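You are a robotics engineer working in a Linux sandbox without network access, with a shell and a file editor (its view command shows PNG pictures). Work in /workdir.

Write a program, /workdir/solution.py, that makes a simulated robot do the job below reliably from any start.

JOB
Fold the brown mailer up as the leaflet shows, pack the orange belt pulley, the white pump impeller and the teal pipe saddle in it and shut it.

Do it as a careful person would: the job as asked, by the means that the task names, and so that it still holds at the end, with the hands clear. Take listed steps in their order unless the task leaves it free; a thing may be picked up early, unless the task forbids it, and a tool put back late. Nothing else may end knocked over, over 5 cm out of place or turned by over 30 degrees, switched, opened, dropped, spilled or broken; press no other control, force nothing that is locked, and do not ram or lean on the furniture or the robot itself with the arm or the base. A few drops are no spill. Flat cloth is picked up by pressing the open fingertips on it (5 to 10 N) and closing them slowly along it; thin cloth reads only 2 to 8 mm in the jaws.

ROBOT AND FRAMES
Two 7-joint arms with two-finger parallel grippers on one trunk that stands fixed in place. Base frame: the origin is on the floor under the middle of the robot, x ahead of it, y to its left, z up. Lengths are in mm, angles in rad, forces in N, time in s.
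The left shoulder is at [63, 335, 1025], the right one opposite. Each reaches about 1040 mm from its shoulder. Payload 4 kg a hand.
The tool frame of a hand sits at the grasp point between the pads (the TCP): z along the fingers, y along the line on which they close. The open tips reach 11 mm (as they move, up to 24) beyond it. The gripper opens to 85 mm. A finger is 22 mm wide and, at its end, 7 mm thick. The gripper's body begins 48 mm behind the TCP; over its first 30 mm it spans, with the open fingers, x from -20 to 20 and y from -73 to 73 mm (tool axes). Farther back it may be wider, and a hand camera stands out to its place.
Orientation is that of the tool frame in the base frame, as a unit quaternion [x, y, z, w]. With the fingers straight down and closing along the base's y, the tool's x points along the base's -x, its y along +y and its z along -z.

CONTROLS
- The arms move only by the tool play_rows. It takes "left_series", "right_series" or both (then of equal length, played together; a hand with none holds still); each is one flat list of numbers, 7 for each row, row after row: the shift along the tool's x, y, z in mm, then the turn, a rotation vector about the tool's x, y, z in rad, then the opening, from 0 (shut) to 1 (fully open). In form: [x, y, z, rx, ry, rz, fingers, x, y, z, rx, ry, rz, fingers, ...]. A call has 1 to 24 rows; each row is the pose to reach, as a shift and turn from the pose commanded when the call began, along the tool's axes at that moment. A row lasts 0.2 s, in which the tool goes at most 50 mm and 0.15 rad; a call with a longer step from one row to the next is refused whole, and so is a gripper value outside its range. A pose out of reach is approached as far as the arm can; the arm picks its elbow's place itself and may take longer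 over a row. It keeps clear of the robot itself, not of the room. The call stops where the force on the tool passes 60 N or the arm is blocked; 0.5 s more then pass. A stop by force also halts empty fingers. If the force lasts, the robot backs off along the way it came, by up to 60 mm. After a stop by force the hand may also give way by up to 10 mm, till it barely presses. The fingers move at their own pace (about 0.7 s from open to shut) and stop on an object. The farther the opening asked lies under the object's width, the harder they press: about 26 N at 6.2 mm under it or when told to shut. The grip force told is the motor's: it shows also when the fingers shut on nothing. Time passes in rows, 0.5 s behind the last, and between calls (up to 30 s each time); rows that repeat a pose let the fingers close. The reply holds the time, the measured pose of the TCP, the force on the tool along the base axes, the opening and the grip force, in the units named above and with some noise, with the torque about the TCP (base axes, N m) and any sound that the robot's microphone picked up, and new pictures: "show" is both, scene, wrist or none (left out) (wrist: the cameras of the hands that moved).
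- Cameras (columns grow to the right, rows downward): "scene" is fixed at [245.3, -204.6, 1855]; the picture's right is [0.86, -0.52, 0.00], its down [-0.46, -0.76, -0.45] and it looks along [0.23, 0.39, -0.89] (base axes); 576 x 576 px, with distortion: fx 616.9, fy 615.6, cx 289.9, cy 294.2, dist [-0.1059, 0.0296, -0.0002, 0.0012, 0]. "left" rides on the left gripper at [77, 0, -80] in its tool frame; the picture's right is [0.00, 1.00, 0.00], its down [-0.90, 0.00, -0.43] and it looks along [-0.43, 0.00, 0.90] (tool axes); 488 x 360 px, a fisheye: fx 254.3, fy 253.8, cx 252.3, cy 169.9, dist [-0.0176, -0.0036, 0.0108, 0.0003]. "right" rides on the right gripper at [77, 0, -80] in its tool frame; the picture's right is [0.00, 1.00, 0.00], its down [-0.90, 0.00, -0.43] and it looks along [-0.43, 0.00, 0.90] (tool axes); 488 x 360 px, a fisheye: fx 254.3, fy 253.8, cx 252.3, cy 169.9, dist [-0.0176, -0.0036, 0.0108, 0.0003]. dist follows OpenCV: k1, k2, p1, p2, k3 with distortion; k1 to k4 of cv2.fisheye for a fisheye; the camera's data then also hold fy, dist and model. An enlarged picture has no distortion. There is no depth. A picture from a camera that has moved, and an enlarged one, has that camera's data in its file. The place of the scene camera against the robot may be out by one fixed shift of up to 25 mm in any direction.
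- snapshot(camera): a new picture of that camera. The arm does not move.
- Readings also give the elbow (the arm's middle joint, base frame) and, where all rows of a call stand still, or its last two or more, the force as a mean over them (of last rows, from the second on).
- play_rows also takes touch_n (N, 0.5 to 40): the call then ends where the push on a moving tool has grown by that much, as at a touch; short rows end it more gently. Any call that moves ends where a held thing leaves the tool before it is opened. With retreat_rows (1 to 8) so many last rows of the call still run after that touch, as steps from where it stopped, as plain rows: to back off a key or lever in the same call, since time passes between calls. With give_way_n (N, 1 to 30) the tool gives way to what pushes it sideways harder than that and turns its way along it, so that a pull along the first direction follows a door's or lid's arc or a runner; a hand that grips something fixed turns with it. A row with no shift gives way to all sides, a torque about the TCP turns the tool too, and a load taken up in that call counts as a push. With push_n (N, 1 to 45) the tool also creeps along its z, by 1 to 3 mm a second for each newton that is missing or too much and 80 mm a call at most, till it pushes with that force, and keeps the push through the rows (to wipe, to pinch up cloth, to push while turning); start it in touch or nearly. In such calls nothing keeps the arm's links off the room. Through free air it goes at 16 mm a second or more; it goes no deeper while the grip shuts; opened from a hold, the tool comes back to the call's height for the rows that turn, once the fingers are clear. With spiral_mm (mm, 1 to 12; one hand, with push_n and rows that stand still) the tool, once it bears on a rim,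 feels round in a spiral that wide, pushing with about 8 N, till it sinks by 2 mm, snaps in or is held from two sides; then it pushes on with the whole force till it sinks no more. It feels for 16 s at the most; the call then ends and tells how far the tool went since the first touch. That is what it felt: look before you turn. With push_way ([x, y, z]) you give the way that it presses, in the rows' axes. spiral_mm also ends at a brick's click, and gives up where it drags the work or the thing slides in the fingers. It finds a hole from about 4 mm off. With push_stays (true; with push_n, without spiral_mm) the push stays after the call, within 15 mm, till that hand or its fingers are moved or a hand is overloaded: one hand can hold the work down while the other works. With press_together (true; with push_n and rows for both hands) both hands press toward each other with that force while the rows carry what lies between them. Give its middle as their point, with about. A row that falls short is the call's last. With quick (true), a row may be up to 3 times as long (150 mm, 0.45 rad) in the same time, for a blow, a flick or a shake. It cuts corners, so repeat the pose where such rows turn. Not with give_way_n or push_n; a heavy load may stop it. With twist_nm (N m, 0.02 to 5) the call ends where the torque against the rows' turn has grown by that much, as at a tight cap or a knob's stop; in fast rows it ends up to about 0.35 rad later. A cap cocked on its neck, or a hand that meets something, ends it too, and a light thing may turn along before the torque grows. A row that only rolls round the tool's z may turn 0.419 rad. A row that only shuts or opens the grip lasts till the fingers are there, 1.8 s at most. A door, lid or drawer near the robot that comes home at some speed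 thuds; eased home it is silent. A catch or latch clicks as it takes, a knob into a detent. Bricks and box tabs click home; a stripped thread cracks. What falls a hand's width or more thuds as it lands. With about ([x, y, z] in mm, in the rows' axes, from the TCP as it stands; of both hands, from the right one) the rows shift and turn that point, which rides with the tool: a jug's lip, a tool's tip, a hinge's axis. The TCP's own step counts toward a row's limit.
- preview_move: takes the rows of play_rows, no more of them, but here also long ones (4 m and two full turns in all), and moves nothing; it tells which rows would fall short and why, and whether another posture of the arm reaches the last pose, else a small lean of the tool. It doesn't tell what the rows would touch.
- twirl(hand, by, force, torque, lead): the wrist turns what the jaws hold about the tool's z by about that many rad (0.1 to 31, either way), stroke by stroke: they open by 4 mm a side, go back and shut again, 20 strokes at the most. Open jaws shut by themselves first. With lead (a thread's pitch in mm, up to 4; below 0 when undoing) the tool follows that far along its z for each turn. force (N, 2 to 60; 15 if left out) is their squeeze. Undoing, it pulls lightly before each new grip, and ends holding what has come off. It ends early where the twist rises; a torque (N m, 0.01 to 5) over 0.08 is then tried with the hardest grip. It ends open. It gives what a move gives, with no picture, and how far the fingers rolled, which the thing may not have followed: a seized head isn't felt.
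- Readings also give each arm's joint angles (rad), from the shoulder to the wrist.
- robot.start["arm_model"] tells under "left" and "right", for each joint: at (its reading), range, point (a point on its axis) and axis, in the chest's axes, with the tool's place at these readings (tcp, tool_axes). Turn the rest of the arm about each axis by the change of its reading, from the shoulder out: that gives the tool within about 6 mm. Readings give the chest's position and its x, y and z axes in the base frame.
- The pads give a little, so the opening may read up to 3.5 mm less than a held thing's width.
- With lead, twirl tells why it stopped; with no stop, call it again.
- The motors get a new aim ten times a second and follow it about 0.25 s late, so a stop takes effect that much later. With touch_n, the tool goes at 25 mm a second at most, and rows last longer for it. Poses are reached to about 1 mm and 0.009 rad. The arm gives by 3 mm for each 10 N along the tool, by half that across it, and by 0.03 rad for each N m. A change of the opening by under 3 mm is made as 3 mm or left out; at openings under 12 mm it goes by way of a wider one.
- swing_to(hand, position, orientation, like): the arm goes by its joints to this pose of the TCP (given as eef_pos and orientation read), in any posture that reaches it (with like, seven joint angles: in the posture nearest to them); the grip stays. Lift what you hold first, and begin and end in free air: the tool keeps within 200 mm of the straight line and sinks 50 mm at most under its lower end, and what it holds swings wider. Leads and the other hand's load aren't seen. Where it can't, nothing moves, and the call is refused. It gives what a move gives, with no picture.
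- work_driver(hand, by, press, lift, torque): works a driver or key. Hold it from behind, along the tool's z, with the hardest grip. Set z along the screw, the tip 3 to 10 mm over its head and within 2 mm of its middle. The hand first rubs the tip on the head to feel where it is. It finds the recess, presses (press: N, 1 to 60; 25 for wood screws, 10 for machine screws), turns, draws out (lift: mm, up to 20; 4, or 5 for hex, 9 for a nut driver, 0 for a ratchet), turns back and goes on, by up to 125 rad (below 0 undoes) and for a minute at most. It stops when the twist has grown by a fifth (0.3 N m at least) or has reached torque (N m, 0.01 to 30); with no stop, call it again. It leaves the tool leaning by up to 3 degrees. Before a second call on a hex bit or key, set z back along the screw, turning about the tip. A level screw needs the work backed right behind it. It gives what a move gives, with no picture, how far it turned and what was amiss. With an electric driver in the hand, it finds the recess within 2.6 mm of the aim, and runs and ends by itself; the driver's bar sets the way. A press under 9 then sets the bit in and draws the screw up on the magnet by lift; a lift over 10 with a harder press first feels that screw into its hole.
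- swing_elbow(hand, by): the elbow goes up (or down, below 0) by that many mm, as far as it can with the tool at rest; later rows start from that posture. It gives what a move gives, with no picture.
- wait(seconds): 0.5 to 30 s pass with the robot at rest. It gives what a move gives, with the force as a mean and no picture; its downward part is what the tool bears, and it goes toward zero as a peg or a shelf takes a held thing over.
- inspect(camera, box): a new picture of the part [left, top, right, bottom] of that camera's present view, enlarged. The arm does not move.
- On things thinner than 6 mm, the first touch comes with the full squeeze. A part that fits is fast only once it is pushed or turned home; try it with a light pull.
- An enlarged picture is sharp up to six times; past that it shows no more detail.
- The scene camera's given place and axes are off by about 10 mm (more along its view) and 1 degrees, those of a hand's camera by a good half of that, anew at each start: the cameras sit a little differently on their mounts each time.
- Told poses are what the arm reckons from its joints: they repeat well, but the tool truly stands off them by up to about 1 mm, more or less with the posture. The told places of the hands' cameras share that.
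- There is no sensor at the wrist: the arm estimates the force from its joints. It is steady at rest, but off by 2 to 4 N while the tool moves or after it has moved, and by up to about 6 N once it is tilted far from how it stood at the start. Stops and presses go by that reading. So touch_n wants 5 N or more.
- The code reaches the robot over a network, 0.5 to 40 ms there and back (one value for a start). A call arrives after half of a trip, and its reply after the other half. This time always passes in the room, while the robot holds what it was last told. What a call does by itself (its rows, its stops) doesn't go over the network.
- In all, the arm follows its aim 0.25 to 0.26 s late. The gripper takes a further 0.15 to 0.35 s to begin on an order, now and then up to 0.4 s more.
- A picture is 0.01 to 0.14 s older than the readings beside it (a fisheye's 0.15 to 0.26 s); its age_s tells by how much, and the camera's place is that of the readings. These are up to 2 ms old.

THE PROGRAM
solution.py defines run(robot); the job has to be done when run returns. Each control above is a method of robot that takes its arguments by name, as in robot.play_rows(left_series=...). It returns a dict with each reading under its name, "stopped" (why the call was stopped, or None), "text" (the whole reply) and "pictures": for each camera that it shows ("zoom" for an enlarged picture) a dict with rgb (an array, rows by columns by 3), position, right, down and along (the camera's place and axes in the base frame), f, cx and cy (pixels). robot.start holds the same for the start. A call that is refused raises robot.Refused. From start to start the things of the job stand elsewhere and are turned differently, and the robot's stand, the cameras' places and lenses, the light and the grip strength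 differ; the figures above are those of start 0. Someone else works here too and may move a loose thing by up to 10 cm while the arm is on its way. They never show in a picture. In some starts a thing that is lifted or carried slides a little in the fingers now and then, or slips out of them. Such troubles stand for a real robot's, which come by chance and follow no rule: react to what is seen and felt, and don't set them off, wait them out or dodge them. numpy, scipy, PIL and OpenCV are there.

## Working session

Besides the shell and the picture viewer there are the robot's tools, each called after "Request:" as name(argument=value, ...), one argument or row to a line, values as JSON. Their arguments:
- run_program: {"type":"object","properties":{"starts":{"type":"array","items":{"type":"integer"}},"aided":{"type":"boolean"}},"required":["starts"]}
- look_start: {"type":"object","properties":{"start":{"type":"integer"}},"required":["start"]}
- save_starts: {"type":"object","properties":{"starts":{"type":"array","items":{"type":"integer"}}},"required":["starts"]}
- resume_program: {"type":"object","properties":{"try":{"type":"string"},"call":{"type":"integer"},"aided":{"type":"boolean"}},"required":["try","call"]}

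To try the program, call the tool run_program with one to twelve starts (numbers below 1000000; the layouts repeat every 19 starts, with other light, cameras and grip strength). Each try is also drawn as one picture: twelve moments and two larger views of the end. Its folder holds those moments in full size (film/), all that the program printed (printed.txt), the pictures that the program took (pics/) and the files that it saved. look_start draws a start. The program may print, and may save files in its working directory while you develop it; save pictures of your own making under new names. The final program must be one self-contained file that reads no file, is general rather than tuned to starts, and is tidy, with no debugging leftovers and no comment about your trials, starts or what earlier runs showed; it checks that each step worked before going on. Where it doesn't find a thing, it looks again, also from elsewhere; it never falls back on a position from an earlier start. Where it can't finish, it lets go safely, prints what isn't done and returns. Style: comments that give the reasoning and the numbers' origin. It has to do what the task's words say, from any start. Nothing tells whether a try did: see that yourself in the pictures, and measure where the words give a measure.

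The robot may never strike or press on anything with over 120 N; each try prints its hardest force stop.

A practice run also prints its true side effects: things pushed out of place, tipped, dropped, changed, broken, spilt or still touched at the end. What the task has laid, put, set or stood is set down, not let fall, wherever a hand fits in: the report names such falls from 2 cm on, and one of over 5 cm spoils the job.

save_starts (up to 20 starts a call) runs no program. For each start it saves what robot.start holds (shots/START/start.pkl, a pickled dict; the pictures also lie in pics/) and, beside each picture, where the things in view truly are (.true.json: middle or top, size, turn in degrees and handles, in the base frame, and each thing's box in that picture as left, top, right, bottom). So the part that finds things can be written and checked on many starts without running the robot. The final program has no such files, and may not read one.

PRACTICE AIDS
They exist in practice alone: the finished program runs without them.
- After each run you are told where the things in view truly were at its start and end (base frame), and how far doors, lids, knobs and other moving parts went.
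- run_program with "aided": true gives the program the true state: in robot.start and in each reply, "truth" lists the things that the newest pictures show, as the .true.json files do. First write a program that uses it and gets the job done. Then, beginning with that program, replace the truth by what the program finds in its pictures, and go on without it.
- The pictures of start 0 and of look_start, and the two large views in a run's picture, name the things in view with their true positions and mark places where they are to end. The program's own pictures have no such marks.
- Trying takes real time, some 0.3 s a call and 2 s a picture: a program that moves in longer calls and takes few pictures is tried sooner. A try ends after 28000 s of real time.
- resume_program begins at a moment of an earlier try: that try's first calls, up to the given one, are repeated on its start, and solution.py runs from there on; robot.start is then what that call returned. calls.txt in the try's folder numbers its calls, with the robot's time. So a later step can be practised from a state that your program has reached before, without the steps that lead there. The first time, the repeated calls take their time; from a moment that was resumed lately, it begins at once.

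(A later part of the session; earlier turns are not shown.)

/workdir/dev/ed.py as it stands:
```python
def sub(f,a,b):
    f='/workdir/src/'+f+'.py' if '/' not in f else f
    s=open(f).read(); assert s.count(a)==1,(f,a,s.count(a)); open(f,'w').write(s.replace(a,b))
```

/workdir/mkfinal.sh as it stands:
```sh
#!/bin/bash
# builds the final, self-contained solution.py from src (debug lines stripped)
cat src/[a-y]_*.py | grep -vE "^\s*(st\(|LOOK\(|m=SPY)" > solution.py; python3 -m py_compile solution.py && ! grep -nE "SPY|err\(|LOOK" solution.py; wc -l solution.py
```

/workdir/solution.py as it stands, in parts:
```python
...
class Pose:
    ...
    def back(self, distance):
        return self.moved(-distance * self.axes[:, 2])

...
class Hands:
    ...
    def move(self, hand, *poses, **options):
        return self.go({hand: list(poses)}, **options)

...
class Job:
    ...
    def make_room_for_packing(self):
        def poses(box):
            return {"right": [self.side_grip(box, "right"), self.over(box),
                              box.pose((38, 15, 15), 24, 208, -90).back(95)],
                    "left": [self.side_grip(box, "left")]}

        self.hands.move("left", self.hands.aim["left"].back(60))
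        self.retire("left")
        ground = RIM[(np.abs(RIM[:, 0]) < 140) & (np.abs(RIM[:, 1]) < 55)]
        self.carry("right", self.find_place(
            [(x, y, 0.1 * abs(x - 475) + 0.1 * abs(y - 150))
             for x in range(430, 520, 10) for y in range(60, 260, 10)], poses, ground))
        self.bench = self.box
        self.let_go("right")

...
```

Request:
run_program(
  starts=[834822,13],
  aided=true,
)

```text
start 834822: the program ran to its end; ended at 866 s after 385 calls; force stops 0; side effects: none; picture: runs/096_start834822/film.png
truly, at the start (base frame, mm): brown mailer middle [462.0, 342.0, 741.0], turned -118.0 degrees; orange belt pulley middle [661.0, -88.0, 752.0], turned 99.0 degrees; brown mailer inside top [466.0, 340.0, 743.0], turned -118.0 degrees; white pump impeller middle [592.0, -99.0, 752.0], turned 99.0 degrees; teal pipe saddle middle [524.0, -110.0, 752.0], turned 99.0 degrees; grey order tray middle [592.0, -99.0, 744.0], turned 99.0 degrees; brown mailer right back ear middle [487.0, 207.0, 741.0], turned to 0.0 degrees (shut 90.0, open 0.0); brown mailer back wall middle [538.0, 302.0, 741.0], turned to -0.0 degrees (shut 90.0, open 0.0); brown mailer right outer wall middle [406.0, 233.0, 741.0], turned to -0.0 degrees (shut 90.0, open 0.0); brown mailer right wall top middle [388.0, 200.0, 741.0], turned to -0.0 degrees (shut 90.0, open 0.0); brown mailer right front ear middle [338.0, 285.0, 741.0], turned to -0.0 degrees (shut 90.0, open 0.0); brown mailer front wall middle [387.0, 381.0, 741.0], turned to 0.0 degrees (shut 90.0, open 0.0); brown mailer right lid wing middle [565.0, 173.0, 741.0], turned to 0.0 degrees (shut 90.0, open 0.0); brown mailer lid middle [612.0, 263.0, 741.0], turned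 to -0.0 degrees (shut 90.0, open 0.0); brown mailer right inner wall middle [371.0, 168.0, 741.0], turned to -0.0 degrees (shut 90.0, open 0.0); brown mailer left back ear middle [586.0, 398.0, 741.0], turned to 0.0 degrees (shut 90.0, open 0.0)
truly, at the end (base frame, mm): brown mailer middle [482.0, 110.0, 741.0], turned -91.0 degrees; orange belt pulley middle [500.0, 71.0, 751.0], turned 155.0 degrees; brown mailer inside top [486.0, 110.0, 743.0], turned -91.0 degrees; teal pipe saddle middle [469.0, 112.0, 751.0], turned -91.0 degrees; grey order tray middle [592.0, -99.0, 744.0], turned 99.0 degrees; brown mailer right wall top middle [481.0, 25.0, 809.0], turned to 90.7 degrees (shut 90.0, open 0.0); brown mailer left wall top middle [483.0, 196.0, 809.0], turned to 92.7 degrees (shut 90.0, open 0.0); brown mailer left outer wall middle [483.0, 199.0, 776.0], turned to 89.6 degrees (shut 90.0, open 0.0); brown mailer right lid wing middle [483.0, 33.0, 782.0], turned to 89.1 degrees (shut 90.0, open 0.0); brown mailer right inner wall middle [481.0, 29.0, 776.0], turned to 88.6 degrees (shut 90.0, open 0.0); brown mailer left lid wing middle [485.0, 188.0, 782.0], turned to 89.2 degrees (shut 90.0, open 0.0); blue cloth middle [714.0, 715.0, 763.0], its own corners [[637.0, 738.0, 741.0], [644.0, 626.0, 747.0], [791.0, 749.0, 741.0], [698.0, 776.0, 758.0]], 21% lying open
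truly, parts that move: brown mailer right back ear turns from 90 (shut) to 0 (open) degrees: 0 at the start, -46.7 to 152.7 on the way, 89.4 at the end; brown mailer back wall turns from 90 (shut) to 0 (open) degrees: -0 at the start, -1 to 153.2 on the way, 91.1 at the end; brown mailer right outer wall turns from 90 (shut) to 0 (open) degrees: -0 at the start, -0 to 90.4 on the way, 89.6 at the end; brown mailer right wall top turns from 90 (shut) to 0 (open) degrees: -0 at the start, -0 to 98.1 on the way, 90.7 at the end; brown mailer right front ear turns from 90 (shut) to 0 (open) degrees: -0 at the start, -0 to 159.2 on the way, 89.5 at the end; brown mailer front wall turns from 90 (shut) to 0 (open) degrees: 0 at the start, -16.9 to 90.9 on the way, 89.3 at the end; brown mailer right lid wing turns from 90 (shut) to 0 (open) degrees: 0 at the start, -11.9 to 151.6 on the way, 89.1 at the end; brown mailer lid turns from 90 (shut) to 0 (open) degrees: -0 at the start, -29.5 to 91.5 on the way, 91.4 at the end
The mailer is folded, packed and shut.

start 13: the program ran to its end; ended at 839 s after 386 calls; force stops 0; side effects: none; picture: runs/096_start13/film.png
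truly, at the start (base frame, mm): brown mailer middle [502.0, 78.0, 741.0], turned -108.0 degrees; orange belt pulley middle [444.0, -357.0, 752.0], turned -32.0 degrees; brown mailer inside top [506.0, 76.0, 743.0], turned -108.0 degrees; white pump impeller middle [481.0, -298.0, 752.0], turned -32.0 degrees; teal pipe saddle middle [518.0, -239.0, 752.0], turned -32.0 degrees; brown mailer back wall middle [583.0, 52.0, 741.0], turned to -0.0 degrees (shut 90.0, open 0.0); brown mailer left back ear middle [614.0, 155.0, 741.0], turned to 0.0 degrees (shut 90.0, open 0.0); brown mailer left outer wall middle [539.0, 194.0, 741.0], turned to -0.0 degrees (shut 90.0, open 0.0); brown mailer front wall middle [421.0, 103.0, 741.0], turned to 0.0 degrees (shut 90.0, open 0.0); brown mailer right back ear middle [550.0, -50.0, 741.0], turned to 0.0 degrees (shut 90.0, open 0.0); brown mailer lid middle [663.0, 27.0, 741.0], turned to -0.0 degrees (shut 90.0, open 0.0); brown mailer left wall top middle [550.0, 230.0, 741.0], turned to -0.0 degrees (shut 90.0, open 0.0); brown mailer left front ear middle [454.0, 206.0, 741.0], turned to -0.0 degrees (shut 90.0, open 0.0); brown mailer right outer wall middle [465.0, -39.0, 741.0], turned to -0.0 degrees (shut 90.0, open 0.0); brown mailer left lid wing middle [694.0, 124.0, 741.0], turned to 0.0 degrees (shut 90.0, open 0.0); brown mailer right front ear middle [389.0, 0.0, 741.0], turned to -0.0 degrees (shut 90.0, open 0.0)
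truly, at the end (base frame, mm): brown mailer middle [483.0, 118.0, 741.0], turned -91.0 degrees; orange belt pulley middle [499.0, 79.0, 751.0], turned 26.0 degrees; brown mailer inside top [487.0, 118.0, 743.0], turned -91.0 degrees; teal pipe saddle middle [456.0, 117.0, 751.0], turned 89.0 degrees; grey order tray middle [481.0, -298.0, 744.0], turned -32.0 degrees; blue cloth middle [714.0, 515.0, 763.0], its own corners [[637.0, 539.0, 741.0], [644.0, 426.0, 747.0], [791.0, 549.0, 741.0], [698.0, 577.0, 758.0]], 21% lying open; brown mailer left wall top middle [484.0, 203.0, 809.0], turned to 93.0 degrees (shut 90.0, open 0.0); brown mailer right wall top middle [482.0, 33.0, 809.0], turned to 90.6 degrees (shut 90.0, open 0.0); brown mailer left outer wall middle [485.0, 206.0, 776.0], turned to 89.6 degrees (shut 90.0, open 0.0); brown mailer right outer wall middle [482.0, 29.0, 776.0], turned to 89.6 degrees (shut 90.0, open 0.0); brown mailer right lid wing middle [484.0, 41.0, 782.0], turned to 89.1 degrees (shut 90.0, open 0.0); brown mailer left lid wing middle [486.0, 195.0, 782.0], turned to 90.6 degrees (shut 90.0, open 0.0); brown mailer left inner wall middle [484.0, 199.0, 776.0], turned to 86.3 degrees (shut 90.0, open 0.0); brown mailer right inner wall middle [482.0, 37.0, 776.0], turned to 88.8 degrees (shut 90.0, open 0.0)
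truly, parts that move: brown mailer back wall turns from 90 (shut) to 0 (open) degrees: -0 at the start, -0.4 to 152.1 on the way, 91.1 at the end; brown mailer left back ear turns from 90 (shut) to 0 (open) degrees: 0 at the start, -42.5 to 157.3 on the way, 89.5 at the end; brown mailer left outer wall turns from 90 (shut) to 0 (open) degrees: -0 at the start, -0 to 90.4 on the way, 89.6 at the end; brown mailer front wall turns from 90 (shut) to 0 (open) degrees: 0 at the start, -16.6 to 91.1 on the way, 89.3 at the end; brown mailer right back ear turns from 90 (shut) to 0 (open) degrees: 0 at the start, -42.5 to 154.3 on the way, 89.4 at the end; brown mailer lid turns from 90 (shut) to 0 (open) degrees: -0 at the start, -27.8 to 91.5 on the way, 91.4 at the end; brown mailer left wall top turns from 90 (shut) to 0 (open) degrees: -0 at the start, -0 to 98.8 on the way, 93 at the end; brown mailer left front ear turns from 90 (shut) to 0 (open) degrees: -0 at the start, -0 to 153.6 on the way, 89.4 at the end
The mailer is folded, packed and shut.
```

```bash
cd /workdir && for d in runs/096_*; do echo $d; head -8 $d/joints.txt | cut -c1-150; grep -E "^   #" $d/log.txt | grep -v click | cut -c1-140; grep -oE "q-?0\.[0-2][0-9][lr][0-9]" $d/log.txt | sort | head -8 | tr '\n' ' '; echo; done
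```

```text
runs/096_start13
0 ['__init__']  0.21  0.62 -0.49  1.16  0.28  1.43  2.47 el1369 |  2.10 -0.62  1.44  1.64  0.61  1.58  2.46 el1371 |
1 ['survey']  0.21  0.62 -0.49  1.16  0.28  1.43  2.47 el1369 | -1.60  0.30 -2.17  1.93  0.36  1.00 -0.73 el1428 |
2 ['survey']  0.21  0.62 -0.49  1.16  0.28  1.43  2.47 el1369 | -1.59  0.31 -2.17  1.93  0.35  1.01 -0.73 el1427 |
3 ['survey'] -2.14  0.33 -2.15  1.93  0.13  1.02 -0.08 el1425 | -1.59  0.31 -2.17  1.93  0.35  1.01 -0.73 el1426 |
4 ['survey'] -2.13  0.33 -2.14  1.93  0.13  1.02 -0.08 el1425 | -1.59  0.31 -2.17  1.93  0.35  1.01 -0.73 el1426 |
5 ['photo', 'photo'] -2.13  0.33 -2.14  1.93  0.13  1.02 -0.08 el1425 | -1.59  0.31 -2.17  1.93  0.35  1.01 -0.73 el1426 |
7 ['photo', 'photo'] -2.13  0.33 -2.14  1.93  0.13  1.02 -0.08 el1425 | -1.59  0.31 -2.17  1.93  0.35  1.01 -0.73 el1426 |
9 ['survey', 'look_round'] -0.91  0.44 -0.90  1.50  0.34  1.36 -0.01 el1407 | -1.59  0.31 -2.17  1.93  0.35  1.01 -0.73 el1426 |
   #201 stopped in row 9 (left hand): the held thing left the tool; the commanded pose is now the measured one
q0.10r3 q0.10r3 q0.11r3 q0.11r3 q0.12r3 q0.12r3 q0.13r3 q0.15l4 
runs/096_start834822
0 ['__init__']  2.39 -0.81  1.43  1.60  0.81  1.66  2.21 el1319 |  0.13  0.56 -0.52  1.23  0.27  1.41  2.52 el1382 |
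1 ['survey']  2.39 -0.81  1.43  1.60  0.81  1.66  2.21 el1319 | -1.57  0.32 -2.16  1.93  0.39  1.01 -0.76 el1426 |
2 ['survey']  2.39 -0.81  1.43  1.60  0.81  1.66  2.21 el1319 | -1.56  0.32 -2.16  1.93  0.39  1.00 -0.76 el1426 |
3 ['survey'] -2.15  0.32 -2.15  1.93  0.11  1.03 -0.06 el1426 | -1.56  0.32 -2.16  1.93  0.39  1.00 -0.76 el1426 |
4 ['survey'] -2.16  0.32 -2.16  1.94  0.12  1.02 -0.07 el1424 | -1.56  0.32 -2.16  1.93  0.39  1.00 -0.76 el1426 |
5 ['photo', 'photo'] -2.16  0.32 -2.16  1.94  0.12  1.02 -0.07 el1424 | -1.56  0.32 -2.16  1.93  0.39  1.00 -0.76 el1426 |
7 ['photo', 'photo'] -2.16  0.32 -2.16  1.94  0.12  1.02 -0.07 el1424 | -1.56  0.32 -2.16  1.93  0.39  1.00 -0.76 el1426 |
9 ['survey', 'look_round'] -1.03  0.71 -0.57  0.98  0.36  1.54  0.57 el1347 | -1.56  0.32 -2.16  1.93  0.39  1.00 -0.76 el1426 |
q0.02l7 q0.13r6 q0.16l4 q0.16l4 q0.16l7 q0.18l7 q0.19l4 q0.19l4 
```

```bash
cd /workdir && cat src/d_eyes.py
```

```text
# ------------------------------------------------------------------ pictures
# Colours are taken relative to the bare table and divided by brightness, so light and shade
# drop out. "Warm" is red less blue: card 0.49, pulley 1.1, impeller 0.1, saddle -0.6.

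CARD_WARM = 0.49
USUAL_TABLE = 750.0                      # only a first guess; the height is measured


class Camera:
    """What is learnt about a hand's camera: its colour cast, and the error of its mount
    (a shift in mm and a turn in degrees, in the camera's own axes)."""

    def __init__(self):
        self.cast = None
        self.mount = np.zeros(6)


class Picture:
    def __init__(self, shot, camera, balls):
        self.shot, self.camera = shot, camera
        rgb = shot["rgb"].astype(np.float32)
        if camera.cast is None:
            # The first picture shows mostly table, which is brighter than the floor.
            lit = rgb[rgb.mean(2) > np.median(rgb.mean(2))] + 1
            warm = (lit[:, 0] - lit[:, 2]) / lit.mean(1)
            table = np.median(lit[warm < np.percentile(warm, 30) + 0.1], axis=0)
            camera.cast = (table / table.mean()).astype(np.float32)
        rgb /= camera.cast
        self.bright = rgb.mean(2) + 4        # the 4 keeps the grain of black parts from counting
        self.warm = (rgb[..., 0] - rgb[..., 2]) / self.bright
        self.green = (rgb[..., 1] - (rgb[..., 0] + rgb[..., 2]) / 2) / self.bright
        self.clear = self.clear_of(balls)

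    def place(self, mount=None):
        """The camera's true position and axes."""
        mount = self.camera.mount if mount is None else mount
        told = np.array([self.shot[axis] for axis in ("right", "down", "along")]).T
        return self.shot["position"] + told @ mount[:3], told @ turn(mount[3:] * DEG)

    def pixels(self, rays):
        """Where rays, in the camera's axes, meet the fisheye picture."""
        out = np.hypot(rays[..., 0], rays[..., 1]) + 1e-9
        angle = np.arctan2(out, rays[..., 2])
        scale = angle * np.polyval([*self.shot["dist"][::-1], 1], np.minimum(angle, 1.3) ** 2) / out
        return ((rays[..., 0] * scale * self.shot["f"] + self.shot["cx"]).astype(np.float32),
                (rays[..., 1] * scale * self.shot["fy"] + self.shot["cy"]).astype(np.float32))

    def clear_of(self, balls):
        """1 where neither the robot nor the lens's dark rim is in the way."""
        position, axes = self.place()
        rows, columns = np.indices(self.bright.shape)
        x, y = (columns - self.shot["cx"]) / self.shot["f"], (rows - self.shot["cy"]) / self.shot["fy"]
        angle = np.hypot(x, y)
        rays = np.dstack([x * np.sinc(angle / np.pi), y * np.sinc(angle / np.pi), np.cos(angle)])
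        clear = angle < 1.0
        for ball in balls:
            middle = (ball[:3] - position) @ axes
            if middle @ middle > (ball[3] + 5) ** 2:        # not the camera's own ball
                clear &= rays @ middle < np.sqrt(middle @ middle - ball[3] ** 2)
        return clear.astype(np.float32)

    def sample(self, points, *layers):
        """The layers' values at a grid of points of the base frame."""
        position, axes = self.place()
        at = self.pixels((points - position) @ axes)
        return [cv2.remap(layer, *at, cv2.INTER_LINEAR) for layer in layers]


class Silhouette:
    """The card in a picture, redrawn without distortion round the place where the mailer is
    thought to be, at one pixel for so many of the camera's."""

    def __init__(self, picture, mailer, coarse, margin):
        self.picture, self.focal = picture, picture.shot["f"] / coarse
        position, axes = picture.place()
        rays = (np.vstack(mailer.corners()) - position) @ axes
        ahead = unit((rays / np.linalg.norm(rays, axis=1)[:, None]).mean(0))
        across = unit(np.cross([0, 1, 0], ahead))
        self.aim = np.array([across, np.cross(ahead, across), ahead]).T
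        flat = rays @ self.aim
        flat = flat[:, :2] / np.maximum(flat[:, 2:], 1)
        room = margin / np.linalg.norm(rays, axis=1).mean()
        self.corner, far = np.maximum(flat.min(0) - room, -1.4), np.minimum(flat.max(0) + room, 1.4)
        x, y = np.meshgrid(*(np.arange(a, b, 1 / self.focal) for a, b in zip(self.corner, far)))
        at = picture.pixels(np.dstack([x, y, np.ones_like(x)]) @ self.aim.T)
        known = picture.clear * (picture.warm < 1.7 * CARD_WARM)
        layers = np.dstack([np.clip(picture.warm / CARD_WARM * 1.6 - 0.3, 0, 1), known])
        layers = cv2.remap(cv2.blur(layers, (coarse | 1, coarse | 1)), *at, cv2.INTER_LINEAR)
        self.card, self.known = layers[..., 0], layers[..., 1] > 0.9

    def drawn(self, corners, mount=None):
        """The model's silhouette, drawn three times as fine and shrunk, for smooth edges."""
        position, axes = self.picture.place(mount)
        canvas = np.zeros(np.multiply(self.card.shape, 3), np.uint8)
        for points in corners:
            rays = (points - position) @ axes @ self.aim
            at = (rays[:, :2] / np.maximum(rays[:, 2:], 10) - self.corner) * self.focal * 3 + 1
            cv2.fillConvexPoly(canvas, cv2.convexHull(np.int32(at * 16)), 255, shift=4)
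        return cv2.resize(canvas, self.card.shape[::-1], interpolation=cv2.INTER_AREA) / np.float32(255)

    def misfit(self, corners, mount=None):
        return cv2.GaussianBlur((self.drawn(corners, mount) - self.card) * self.known, (0, 0), 1.2).ravel()


def cost(views, mailer):
    corners = mailer.corners()
    return sum(np.square(view.misfit(corners)).sum() for view in views)


def search_pose(pictures, mailer, reach, yaws):
    """The best of a coarse grid of poses round the given one."""
    views = [Silhouette(picture, mailer, 8, reach + 150) for picture in pictures]
    shifts = span(-reach, reach, 30)
    return min((mailer.moved([x, y, 0], yaw) for x in shifts for y in shifts for yaw in yaws),
               key=lambda candidate: cost(views, candidate))


def search_angles(pictures, mailer, creases):
    """Try each crease over its whole range. One that hardly shows keeps its expected angle."""
    views = [Silhouette(picture, mailer, 2, 80) for picture in pictures]
    for name in creases:
        expected = mailer.angles[name]
        mailer = min((mailer.bent({name: angle}) for angle in [expected, *range(-10, 125, 10)]),
                     key=lambda m: cost(views, m) + 0.3 * abs(m.angles[name] - expected))
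    return mailer


def fit(pictures, mailer, creases=(), height=False, cameras=(), levels=(6, 3, 1)):
    """Gauss-Newton fit of the mailer's pose and the named creases to its silhouettes, from coarse
    to fine; if asked, also of the table's height and the cameras' mounts."""
    n = 4 + len(creases)
    step = np.r_[0.7, 0.7, 0.7, 0.25, [0.8] * len(creases), ([0.7] * 3 + [0.15] * 3) * len(cameras)]
    doubt = np.r_[50, 50, 50, 20, [12] * len(creases), ([4] * 3 + [0.5] * 3) * len(cameras)]
    x = np.r_[np.zeros(n), np.ravel([camera.mount for camera in cameras])]

    def model(x):
        return mailer.moved(x[:3], x[3]).bent({c: mailer.angles[c] + a for c, a in zip(creases, x[4:])})

    for coarse in levels:
        views = [Silhouette(picture, model(x), coarse, 10 + 8 * coarse) for picture in pictures]
        for _ in range(4 if coarse > 1 else 3):
            normal, pull = np.diag(doubt ** -2.0), x * doubt ** -2.0
            for view in views:
                own = [j for k, camera in enumerate(cameras) if camera is view.picture.camera
                       for j in range(n + 6 * k, n + 6 * k + 6)]
                free = [j for j in range(n) if j != 2 or height] + own

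                def misfit(x):
                    return view.misfit(model(x).corners(), x[own] if own else None)

                nudges = np.diag(step * coarse)[free]
                slopes = np.array([(misfit(x + d) - misfit(x - d)) / (2 * d.sum()) for d in nudges])
                normal[np.ix_(free, free)] += slopes @ slopes.T
                pull[free] += slopes @ misfit(x)
            x -= np.linalg.solve(normal, pull)
            for k, camera in enumerate(cameras):
                camera.mount = x[n + 6 * k:n + 6 * k + 6].copy()
    return model(x)


def agreement(picture, mailer):
    """1 if the model covers just the card and has it inside its outline all round; 0 by chance."""
    view = Silhouette(picture, mailer, 1, 20)
    shape = np.uint8(view.drawn(mailer.corners()) > 0.5)
    inside, outside = (cv2.distanceTransform(mask, cv2.DIST_L2, 3) for mask in (shape, 1 - shape))
    rim = (np.abs(inside + outside - 4.5) < 1) & view.known
    if rim.sum() < 400:
        return 0.0
    same = (view.card > 0.5) == (shape > 0)
    return min(2 * same[rim].mean() - 1, same[view.known & ((view.card > 0.5) | (shape > 0))].mean())


def grid(xs, ys, z):
    """Points of a level plane; the first index runs along x, the second along y."""
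    return np.stack(np.meshgrid(xs, ys, [z], indexing="ij"), -1)[:, :, 0]


def find_blank(pictures):
    """A rough pose of the flat blank: the biggest patch of card, tried every way round."""
    points = grid(np.arange(150, 900, 6.0), np.arange(-500, 700, 6.0), USUAL_TABLE)
    card = np.zeros(points.shape[:2], np.uint8)
    for picture in pictures:
        warm, clear = picture.sample(points, picture.warm, picture.clear)
        card |= (np.abs(warm - CARD_WARM) < 0.2) & (clear > 0.9)
    depth = cv2.GaussianBlur(np.float32(card), (0, 0), 15)
    middle = points[np.unravel_index(depth.argmax(), depth.shape)]
    # The card's middle lies about 50 mm from the floor panel's, toward the lid.
    views = [Silhouette(picture, Mailer(middle, 0), 8, 200) for picture in pictures]
    rough = min((Mailer(middle - 50 * heading(yaw + 90), yaw) for yaw in range(-270, 90, 10)),
                key=lambda candidate: cost(views, candidate))
    return search_pose(pictures, rough, 30, (-10, 0, 10))


def front_edge(pictures, mailer):
    """x of the table's near edge: the first step in brightness or colour, toward the robot, that
    runs right across the pictures. The median leaves out grain and the rims of other things."""
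    xs, steps = np.arange(480, 100, -1.0), []
    for picture in pictures:
        bright, warm, green, clear = picture.sample(
            grid(xs, np.arange(-250, 500, 5.0), mailer.origin[2]),
            picture.bright, picture.warm, picture.green, picture.clear)
        looks = cv2.blur(np.dstack([np.log(bright + 1), 2 * warm, 2 * green]), (3, 3))
        bare = (clear > 0.9) & ((np.abs(warm) < 0.25) | (bright < 40))
        bare = cv2.erode(np.uint8(bare), np.ones((15, 3), np.uint8))[3:-3]
        steps.append(np.where(bare[..., None], np.abs(looks[6:] - looks[:-6]).sum(2, keepdims=True), np.nan))
    steps = np.hstack(steps)[..., 0]
    strength = np.array([np.nanmedian(row) if np.sum(row >= 0) > 100 else 0 for row in steps])
    marked = np.flatnonzero(strength > np.median(strength[:80]) + 0.08)
    if not len(marked):
        raise Trouble("the table's edge was not seen")
    return xs[3 + marked[0] + np.argmax(strength[marked[0]:marked[0] + 8])]


class Room:
    """How far each spot of the table is from the nearest thing other than the mailer. The table
    is plain and its shadows are soft, so a sharp contour that several views share is a thing."""

    CELL = 4.0

    def __init__(self, pictures, mailer, edge):
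        self.xs, self.ys = np.arange(100, 1000, self.CELL), np.arange(-600, 800, self.CELL)
        points = grid(self.xs, self.ys, mailer.origin[2])
        blank = np.zeros(points.shape[:2], np.uint8)
        for corners in mailer.corners():
            cv2.fillConvexPoly(blank, cv2.convexHull(np.int32(self.cells(corners)[:, ::-1])), 1)
        wide = np.ones((7, 7), np.uint8)
        votes, views = np.zeros_like(blank), np.zeros_like(blank)
        for picture in pictures:
            bright, warm, clear = picture.sample(points, picture.bright, picture.warm, picture.clear)
            contour = sum(cv2.morphologyEx(cv2.blur(layer, (2, 2)), cv2.MORPH_GRADIENT, np.ones((3, 3)))
                          for layer in (np.log(bright + 1), 0.5 * warm))
            seen = cv2.erode(clear, wide) > 0.9
            votes += cv2.dilate(np.uint8(contour > 0.2), np.ones((2, 2), np.uint8)) * seen
            views += seen
        taken = np.uint8(votes >= np.maximum(0.4 * views, np.clip(views, 1, 2)))
        taken[(cv2.dilate(blank, wide) > 0) | (points[..., 0] < edge + 24)] = 0
        _, labels, sizes, _ = cv2.connectedComponentsWithStats(taken)
        taken[sizes[labels, cv2.CC_STAT_AREA] < 16] = 0         # specks
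        self.distance = cv2.distanceTransform(1 - taken, cv2.DIST_L2, 3) * self.CELL

    def cells(self, points):
        return np.rint((points[..., :2] - [self.xs[0], self.ys[0]]) / self.CELL).astype(int)

    def clearance(self, points):
        cells = np.clip(self.cells(points), 0, np.subtract(self.distance.shape, 1))
        return self.distance[cells[..., 0], cells[..., 1]].min()


PART_HEIGHT = 16.0
PARTS = {"orange belt pulley": (46.0, 46.0), "white pump impeller": (48.0, 48.0),
         "teal pipe saddle": (52.0, 23.0)}          # length and width


def part_mask(picture, name, points):
    bright, warm, green, clear = picture.sample(points, picture.bright, picture.warm, picture.green,
                                                picture.clear)
    if "teal" in name:
        return np.uint8((warm < -0.2) & (green > 0.16)), clear
    if "orange" in name:
        mask = (warm > 0.78) & (green < -0.08)
    else:
        # Vanes and their shadows make the impeller the only colourless thing that is rough all over.
        rough = cv2.blur(np.abs(cv2.Laplacian(cv2.blur(np.log(bright + 1), (2, 2)), -1, ksize=3)), (5, 5))
        ground = cv2.medianBlur(np.uint8(np.clip(bright, 0, 255)), 71)
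        mask = (np.abs(warm - 0.1) < 0.15) & ((bright > 1.12 * ground) | (warm > 0.06) & (rough > 0.15))
    mask = np.uint8(mask & (clear > 0.9))
    for operation, size in ((cv2.MORPH_CLOSE, 5), (cv2.MORPH_OPEN, 13)):
        mask = cv2.morphologyEx(mask, operation, cv2.getStructuringElement(cv2.MORPH_ELLIPSE, (size, size)))
    return mask, clear


def find_part(picture, name, near, reach):
    """A part's middle and the heading of its broader side, or None. The search runs over a level
    square round near, drawn from above at 1.5 mm a pixel."""
    points = grid(*(np.arange(c - reach - 40, c + reach + 40, 1.5) for c in near[:2]), near[2] + 3)
    mask, clear = part_mask(picture, name, points)
    found = []
    for contour in cv2.findContours(mask, cv2.RETR_EXTERNAL, cv2.CHAIN_APPROX_NONE)[0]:
        (column, row), sides, angle = cv2.minAreaRect(contour)
        error = np.abs(np.sort(sides)[::-1] * 1.5 - PARTS[name]).sum()
        if error > 22:
            continue
        patch = cv2.drawContours(np.zeros_like(mask), [contour], 0, 1, -1)
        if clear[cv2.dilate(patch, np.ones((5, 5))) > 0].min() > 0.9:
            middle = np.array([*points[0, 0, :2] + [1.5 * row, 1.5 * column], near[2]])
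            facing = 90 * (sides[0] > sides[1]) + 90 - angle
            across, along = ((points[patch > 0] - middle) @ turn(UP * facing * DEG)).T[:2]
            found.append((error, middle, facing + 180 * (across @ along ** 2 < 0)))
    return min(found, key=lambda part: part[0])[1:] if found else None
```

```bash
cd /workdir && python3 - <<'E'
import glob,re,numpy as np
lim=np.array([3.054,2.199,3.054,2.53,3.054,2.042,3.054])
for d in sorted(glob.glob('runs/096_*')):
    print(d)
    for l in open(d+'/joints.txt'):
        m=re.match(r"(\d+) (\[.*\]) (.*) el(\d+) \| (.*) el(\d+)",l)
        L,R=[np.array(m.group(i).split(),float) for i in (3,5)]
        for h,q in (('L',L),('R',R)):
            if (lim-abs(q)).min()<0.17: print(m.group(1),m.group(2),h,q)
E
```

```text
runs/096_start13
66 ['take_front_wall', 'raise_front_wall'] R [-1.83 -0.7  -2.94  2.14 -0.73 -0.21  1.18]
67 ['take_front_wall', 'raise_front_wall'] R [-1.87 -0.81 -2.96  2.09 -0.55 -0.25  1.  ]
90 ['fold_front_and_back', 'overbend_back_wall'] R [-1.8  -0.79 -2.94  2.14 -0.79 -0.49  1.28]
91 ['fold_front_and_back', 'overbend_back_wall'] R [-1.8  -0.79 -2.94  2.13 -0.79 -0.49  1.28]
92 ['fold_front_and_back', 'overbend_back_wall'] R [-1.8  -0.78 -2.95  2.15 -0.77 -0.49  1.27]
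93 ['fold_front_and_back', 'overbend_back_wall'] R [-1.8  -0.78 -2.95  2.15 -0.77 -0.49  1.27]
94 ['fold_front_and_back', 'overbend_back_wall'] R [-1.8  -0.78 -2.95  2.15 -0.77 -0.48  1.28]
95 ['fold_front_and_back', 'overbend_back_wall'] R [-1.79 -0.79 -2.93  2.13 -0.8  -0.47  1.29]
96 ['fold_front_and_back', 'overbend_back_wall'] R [-2.26 -0.75 -2.94  1.69 -0.7   0.62  1.39]
97 ['ready', 'retire'] R [-2.26 -0.75 -2.94  1.69 -0.7   0.61  1.39]
98 ['peek', 'ready'] R [-2.26 -0.75 -2.94  1.69 -0.7   0.61  1.39]
99 ['peek', 'ready'] R [-2.26 -0.75 -2.94  1.69 -0.7   0.61  1.39]
100 ['fold_ears', 'peek'] R [-2.26 -0.75 -2.94  1.69 -0.7   0.61  1.39]
101 ['photo', 'photo'] R [-2.26 -0.75 -2.94  1.69 -0.7   0.61  1.39]
103 ['fold_all_ears', 'fold_ears'] R [-2.26 -0.75 -2.94  1.69 -0.7   0.61  1.39]
104 ['fold_all_ears', 'fold_ears'] R [-2.27 -0.75 -2.95  1.7  -0.71  0.61  1.4 ]
105 ['fold_all_ears', 'fold_ears'] R [-2.27 -0.75 -2.95  1.7  -0.71  0.61  1.4 ]
106 ['fold_all_ears', 'fold_ears'] R [-2.27 -0.75 -2.94  1.7  -0.71  0.61  1.4 ]
107 ['fold_all_ears', 'fold_ears'] R [-2.27 -0.75 -2.94  1.7  -0.71  0.61  1.4 ]
108 ['fold_all_ears', 'fold_ears'] R [-2.27 -0.75 -2.94  1.7  -0.71  0.61  1.4 ]
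109 ['fold_all_ears', 'fold_ears'] R [-2.27 -0.75 -2.94  1.7  -0.71  0.61  1.4 ]
110 ['fold_all_ears', 'fold_ears'] R [-2.27 -0.75 -2.94  1.7  -0.71  0.6   1.4 ]
111 ['fold_all_ears', 'fold_ears'] R [-2.27 -0.75 -2.94  1.7  -0.71  0.6   1.4 ]
112 ['fold_all_ears', 'fold_ears'] R [-2.27 -0.75 -2.94  1.7  -0.71  0.61  1.4 ]
113 ['fold_ears', 'until_folded'] R [-2.27 -0.75 -2.94  1.7  -0.71  0.61  1.4 ]
114 ['photo', 'photo'] R [-2.27 -0.75 -2.94  1.7  -0.71  0.61  1.4 ]
116 ['ready', 'retire'] R [-2.27 -0.75 -2.94  1.7  -0.71  0.61  1.4 ]
117 ['hand_over', 'ready'] R [-2.27 -0.75 -2.94  1.7  -0.71  0.61  1.4 ]
118 ['hand_over', 'ready'] R [-2.27 -0.75 -2.94  1.7  -0.71  0.61  1.4 ]
119 ['fold_all_ears', 'hand_over'] R [-2.27 -0.75 -2.94  1.7  -0.71  0.61  1.4 ]
120 ['fold_all_ears', 'hand_over'] R [-2.27 -0.75 -2.94  1.7  -0.71  0.61  1.4 ]
121 ['fold_all_ears', 'hand_over'] R [-2.27 -0.75 -2.94  1.7  -0.71  0.61  1.4 ]
122 ['hand_over', 'let_go'] R [-2.24 -0.76 -2.89  1.69 -0.76  0.63  1.43]
210 ['fold_sides', 'make_room_for_packing'] L [ 1.36  0.33  1.38  2.09 -0.44  0.81 -2.89]
297 ['fold_flaps', 'take_side'] L [ 0.87  0.39  0.5   2.38 -0.73  0.01 -2.84]
341 ['fold_flaps', 'let_go'] L [ 1.61  0.35  1.39  2.38 -0.72  0.34 -2.81]
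runs/096_start834822
200 ['fold_side', 'lock_side'] L [ 0.24  0.51  0.17  2.24 -0.35  0.21 -2.89]
209 ['fold_sides', 'make_room_for_packing'] L [ 0.55  0.12  0.58  2.1  -0.12  0.73 -3.04]
220 ['pack', 'aim_at'] R [ 0.33  1.01 -0.01  0.23  0.01  1.9   1.77]
221 ['pack', 'aim_at'] R [ 0.32  1.02 -0.01  0.22  0.01  1.91  1.77]
296 ['fold_flaps', 'take_side'] L [ 0.93  0.41  0.55  2.37 -0.73  0.03 -2.87]
340 ['fold_flaps', 'let_go'] L [ 1.62  0.39  1.39  2.37 -0.76  0.35 -2.8 ]
```

```bash
cd /workdir && awk '$1>=52 && $1<=96' runs/096_start13/joints.txt | sed -E 's/\] .* el[0-9]+ \| (.*el)/] \1/' | cut -c1-150; grep -E "==" runs/096_start13/log.txt | head -5 | cut -c1-250
```

```text
53 ['take_front_wall', 'bring_to_edge']  0.10  1.02 -0.67  1.34  0.67  1.02 -1.21 el1249 |
54 ['take_front_wall', 'bring_to_edge']  0.33  1.11 -0.73  1.21  0.73  1.08 -1.11 el1217 |
55 ['take_front_wall', 'bring_to_edge']  0.31  1.10 -0.73  1.24  0.73  1.07 -1.11 el1221 |
56 ['take_front_wall', 'bring_to_edge']  0.30  0.90 -0.81  1.06  0.60  1.41 -1.00 el1290 |
57 ['photo', 'photo']  0.30  0.90 -0.81  1.06  0.60  1.41 -1.00 el1290 |
59 ['photo', 'photo']  0.30  0.90 -0.81  1.06  0.60  1.41 -1.00 el1290 |
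61 ['ready', 'retire'] -0.55  0.33 -1.12  1.63  0.30  1.37 -0.62 el1424 |
62 ['raise_front_wall', 'ready'] -1.54  0.33 -2.03  2.13  0.32  0.63  0.96 el1425 |
63 ['raise_front_wall', 'ready'] -1.53  0.33 -2.01  2.13  0.32  0.63  0.97 el1425 |
64 ['take_front_wall', 'raise_front_wall'] -1.53  0.33 -2.01  2.13  0.32  0.63  0.97 el1425 |
65 ['take_front_wall', 'raise_front_wall'] -1.53  0.33 -2.01  2.13  0.32  0.63  0.97 el1425 |
66 ['take_front_wall', 'raise_front_wall'] -1.83 -0.70 -2.94  2.14 -0.73 -0.21  1.18 el1345 |
67 ['take_front_wall', 'raise_front_wall'] -1.87 -0.81 -2.96  2.09 -0.55 -0.25  1.00 el1316 |
68 ['take_front_wall', 'raise_front_wall'] -1.82 -0.69 -2.83  2.07 -0.54 -0.09  1.03 el1347 |
69 ['take_front_wall', 'raise_front_wall'] -1.82 -0.69 -2.84  2.08 -0.53 -0.13  1.02 el1347 |
70 ['take_front_wall', 'raise_front_wall'] -1.81 -0.70 -2.84  2.08 -0.54 -0.13  1.02 el1347 |
71 ['take_front_wall', 'raise_front_wall'] -1.81 -0.69 -2.83  2.08 -0.54 -0.12  1.02 el1347 |
72 ['photo', 'photo'] -1.81 -0.69 -2.83  2.08 -0.54 -0.12  1.02 el1347 |
74 ['fold_back_wall', 'carry'] -1.58 -0.67 -2.78  2.18 -0.69 -0.17  1.03 el1352 |
75 ['fold_front_and_back', 'fold_back_wall'] -1.58 -0.67 -2.78  2.18 -0.69 -0.16  1.03 el1352 |
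76 ['fold_front_and_back', 'fold_back_wall'] -1.58 -0.67 -2.78  2.18 -0.69 -0.17  1.02 el1352 |
77 ['fold_front_and_back', 'fold_back_wall'] -1.99 -0.57 -2.62  1.72 -0.75  0.86  1.33 el1377 |
78 ['fold_front_and_back', 'fold_back_wall'] -2.46 -1.10 -2.63  0.83 -0.92  1.67  1.24 el1214 |
79 ['fold_front_and_back', 'fold_back_wall'] -2.46 -1.10 -2.64  0.84 -0.92  1.67  1.24 el1214 |
80 ['fold_front_and_back', 'fold_back_wall'] -2.09 -0.72 -2.51  1.52 -0.88  1.22  1.40 el1339 |
81 ['fold_front_and_back', 'fold_back_wall'] -2.09 -0.72 -2.51  1.52 -0.88  1.22  1.40 el1337 |
82 ['fold_front_and_back', 'fold_back_wall'] -1.84 -0.69 -2.60  1.96 -1.14  0.60  1.64 el1348 |
83 ['make_room_for_sides', 'carry'] -2.04 -0.81 -2.57  1.68 -1.01  0.80  1.60 el1311 |
84 ['ready', 'retire'] -2.04 -0.81 -2.57  1.68 -1.02  0.80  1.60 el1311 |
85 ['peek', 'ready'] -2.04 -0.81 -2.57  1.68 -1.02  0.80  1.61 el1313 |
86 ['peek', 'ready'] -2.04 -0.81 -2.57  1.69 -1.02  0.80  1.61 el1313 |
87 ['overbend_back_wall', 'peek'] -2.04 -0.81 -2.57  1.69 -1.02  0.79  1.61 el1313 |
88 ['photo', 'photo'] -2.04 -0.81 -2.57  1.69 -1.02  0.79  1.61 el1313 |
90 ['fold_front_and_back', 'overbend_back_wall'] -1.80 -0.79 -2.94  2.14 -0.79 -0.49  1.28 el1319 |
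91 ['fold_front_and_back', 'overbend_back_wall'] -1.80 -0.79 -2.94  2.13 -0.79 -0.49  1.28 el1319 |
92 ['fold_front_and_back', 'overbend_back_wall'] -1.80 -0.78 -2.95  2.15 -0.77 -0.49  1.27 el1322 |
93 ['fold_front_and_back', 'overbend_back_wall'] -1.80 -0.78 -2.95  2.15 -0.77 -0.49  1.27 el1323 |
94 ['fold_front_and_back', 'overbend_back_wall'] -1.80 -0.78 -2.95  2.15 -0.77 -0.48  1.28 el1323 |
95 ['fold_front_and_back', 'overbend_back_wall'] -1.79 -0.79 -2.93  2.13 -0.80 -0.47  1.29 el1319 |
96 ['fold_front_and_back', 'overbend_back_wall'] -2.26 -0.75 -2.94  1.69 -0.70  0.62  1.39 el1332 |
#41 == survey 54s err [-0.0, 0.8, -0.2] -0.2 {} |  | [502, 78, 741] -108 0 | R[366,86,284] d[0,0,0] f[-1,0,2] g85 L[0,1,146] d[0,0,0] f[0,-1,-1] g0 | hh201 q0.46r6 el1290 sw24,25
#73 == take_front_wall 46s err [1.4, -0.2, -0.2] -0.4 {'front': -5} | front=64 | [416, 156, 742] -92 0 | R[35,-68,36] d[0,1,2] f[0,0,6] g3 L[-153,60,169] d[-1,0,0] f[1,-1,1] g0 | hh55 q0.10r3 el1217 sw-11,40
#82 == fold_back_wall 41s err [-0.6, 3.0, -0.2] 0.0 {'back': 6} | front=91 back=64 | [332, 154, 742] -90 1 | R[34,-51,39] d[1,-1,1] f[-2,-1,6] g3 L[-249,245,131] d[-1,0,1] f[1,1,1] g0 | hh266 q0.45r3 el1262 sw-19,42
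#83 == make_room_for_sides 3s err [0.0, 5.0, -0.2] 0.0 {'back': 5} | front=91 back=65 | [445, 160, 741] -90 0 | R[35,-51,39] d[1,-3,1] f[2,-4,8] g3 L[-243,132,131] d[0,0,1] f[1,1,1] g0 | hh263 q0.49r3 el1263 sw-23,42
#96 == overbend_back_wall 43s err [1.0, 3.0, -0.2] -0.4 {'back': -10, 'lid': 5} | front=90 back=86 lid=-11 tuck~-2 rbe=-20 lbe=-20 | [446, 160, 742] -90 0 | R[35,-50,39] d[1,-1,1] f[1,-2,7] g3 L[-175,116,28] d[0,1,1] f[5,-1,-1] g0 | hh247 q0.12r3 el1
```

```bash
cd /workdir && for f in runs/07[3-9]_*/log.txt runs/08*/log.txt runs/09*/log.txt; do [ -f $f ] && echo "$f $(grep -E '==' $f | grep -E 'q-?0\.(0[0-9]|1[0-3])[lr]' | sed -E 's/.*== ([a-z_]+).* q(-?0\.[0-9]+[lr][0-9]).*/\1:\2/' | tr '\n' ' ')"; done | cut -c1-220
```

```text
runs/073_start38/log.txt make_room_for_packing:-0.02l7 
runs/073_start39/log.txt 
runs/073_start40/log.txt 
runs/073_start41/log.txt 
runs/073_start42/log.txt take_side:0.01l7 
runs/074_start39/log.txt 
runs/075_start45/log.txt 
runs/075_start46/log.txt take_side:-0.01l7 
runs/075_start47/log.txt overbend_back_wall:0.01l6 take_side:0.01l7 let_go:0.11l4 
runs/075_start57/log.txt make_room_for_packing:0.01l7 take_side:-0.03l7 
runs/075_start58/log.txt take_side:0.00l7 
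runs/075_start59/log.txt 
runs/076_start59/log.txt 
runs/076_start60/log.txt make_room_for_packing:0.02l7 
runs/076_start62/log.txt 
runs/076_start63/log.txt 
runs/076_start68/log.txt 
runs/076_start70/log.txt take_front_wall:0.09r3 overbend_back_wall:0.09r3 hand_over:0.09r3 
runs/077_start60/log.txt take_side:0.05l7 
runs/078_start59/log.txt 
runs/078_start70/log.txt take_front_wall:0.09r3 overbend_back_wall:0.06r3 hand_over:0.07r3 
runs/079_start100/log.txt make_room_for_packing:0.03l7 
runs/079_start101/log.txt take_front_wall:0.04r3 overbend_back_wall:0.06r3 hand_over:0.06r3 
runs/079_start102/log.txt 
runs/079_start106/log.txt take_side:0.13l7 
runs/079_start107/log.txt 
runs/079_start109/log.txt 
runs/079_start110/log.txt take_front_wall:0.06r3 overbend_back_wall:0.10r3 hand_over:0.10r3 take_side:0.13l7 
runs/079_start111/log.txt make_room_for_packing:0.05l7 
runs/079_start112/log.txt make_room_for_packing:0.13l7 
runs/079_start113/log.txt 
runs/080_start101/log.txt 
runs/081_start101/log.txt 
runs/082_start100/log.txt 
runs/084_start3012/log.txt 
runs/086_start7026/log.txt 
runs/090_start101/log.txt 
runs/091_start101/log.txt 
runs/093_start834822/log.txt let_go:0.00l3 let_go:-0.01l7 
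runs/096_start13/log.txt take_front_wall:0.10r3 overbend_back_wall:0.12r3 hand_over:0.11r3 
runs/096_start834822/log.txt make_room_for_packing:0.02l7 
```

```bash
cd /workdir && cat runs/092_start335265/printed.txt; ls runs/092_start335265/pics | grep png | tr '\n' ' '; grep -n snapshot runs/092_start335265/calls.txt | cut -d: -f2 | tr '\n' ';'; cat cat.py
```

```text
teal pipe saddle: the teal pipe saddle is not in the jaws
The mailer is folded, packed and shut.
000_left.png 000_right.png 000_scene.png 008_right.png 010_left.png 018_right.png 023_right.png 028_right.png 036_left.png 041_left.png 046_left.png 065_right.png 067_left.png 075_right.png 077_left.png 083_right.png 085_left.png 101_left.png 121_left.png 137_left.png 152_left.png 169_right.png 184_right.png 196_right.png 223_right.png 236_left.png 268_right.png 274_right.png 281_right.png 288_right.png 294_right.png 299_right.png 306_right.png 314_right.png 319_right.png 324_right.png 336_right.png 341_right.png 346_right.png 353_right.png 361_right.png 368_left.png 378_right.png 389_right.png 395_right.png 404_right.png 410_right.png 423_left.png 432_left.png 438_left.png 449_right.png 460_right.png 6 21.2 s snapshot;8 22.4 s snapshot;14 35.2 s snapshot;18 40.0 s snapshot;22 50.1 s snapshot;28 60.4 s snapshot;32 66.3 s snapshot;36 78.5 s snapshot;50 118.6 s snapshot;52 119.7 s snapshot;58 133.8 s snapshot;60 134.8 s snapshot;65 144.6 s snapshot;67 145.7 s snapshot;80 173.1 s snapshot;96 219.3 s snapshot;109 256.4 s snapshot;122 294.1 s snapshot;137 324.5 s snapshot;150 361.9 s snapshot;161 388.4 s snapshot;186 439.6 s snapshot;198 462.1 s snapshot;228 522.1 s snapshot;233 528.9 s snapshot;240 540.3 s snapshot;247 551.5 s snapshot;252 559.6 s snapshot;257 566.2 s snapshot;264 578.1 s snapshot;271 589.6 s snapshot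;276 597.8 s snapshot;281 603.3 s snapshot;292 623.4 s snapshot;297 631.7 s snapshot;302 637.4 s snapshot;309 649.7 s snapshot;316 660.6 s snapshot;323 670.6 s snapshot;332 690.7 s snapshot;343 718.0 s snapshot;349 726.0 s snapshot;357 749.3 s snapshot;363 763.6 s snapshot;375 789.9 s snapshot;383 811.7 s snapshot;389 821.9 s snapshot;400 848.1 s snapshot;410 880.0 s snapshot;import sys,glob,cv2,numpy as np
# usage: cat.py run pattern cols size
run=sys.argv[1]
if run=='-': run=sorted(glob.glob('runs/*'))[-1]
elif not run.startswith('runs'): run=glob.glob('runs/%03d_*'%int(run))[0]
fs=sorted(sum([glob.glob(f'{run}/pics/{p}.png') for p in sys.argv[2].split(',')],[]))
cols=int(sys.argv[3]); w=int(sys.argv[4])
ims=[]
for f in fs:
    im=cv2.imread(f); im=(255*(im/255.)**0.75).astype(np.uint8); im=cv2.resize(im,(w,int(w*im.shape[0]/im.shape[1])),interpolation=cv2.INTER_AREA if w<im.shape[1] else cv2.INTER_CUBIC); cv2.putText(im,f.split('/')[-1][:-4],(5,15),0,0.5,(0,255,255),1); ims.append(im)
h=max(i.shape[0] for i in ims); ims=[cv2.copyMakeBorder(i,0,h-i.shape[0],0,0,0) for i in ims]
while len(ims)%cols: ims.append(ims[0]*0)
cv2.imwrite('pics/v.png',np.vstack([np.hstack(ims[i:i+cols]) for i in range(0,len(ims),cols)])); print(len(fs))
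```

```bash
cd /workdir && python3 cat.py runs/092_start335265 "314_right,319_right,324_right,336_right,341_right,346_right" 3 420
```

```text
6
```

View /workdir/pics/v.png

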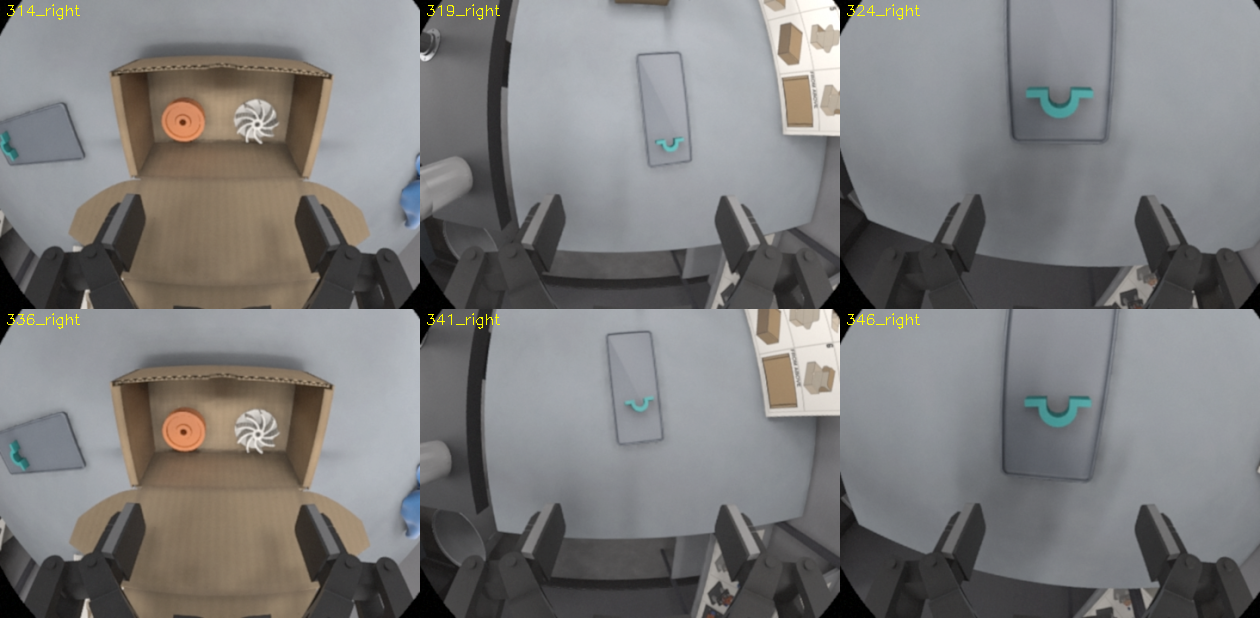

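```bash
cd /workdir && python3 - <<'E'
exec(open('/workdir/dev/ed.py').read())
sub('i_pack',"""self.hands.move("left", self.hands.aim["left"].back(60))""","""self.hands.move("left", self.hands.aim["left"].back(60), roughly=True)""")
E
./mkfinal.sh; md5sum solution.py
python3 -c "
import random; random.seed(5)
out=[]
for l in (0,3,9,14,13,6,15,1,4,8,11,17): out.append(random.randrange(1000,52000)*19+l)
print(out)"
```

```text
1646 solution.py
c35b57ab583bb64e898c481c9caa4260  solution.py
[794618, 337063, 942656, 465438, 878744, 940297, 830904, 678985, 55104, 598793, 985218, 329116]
```

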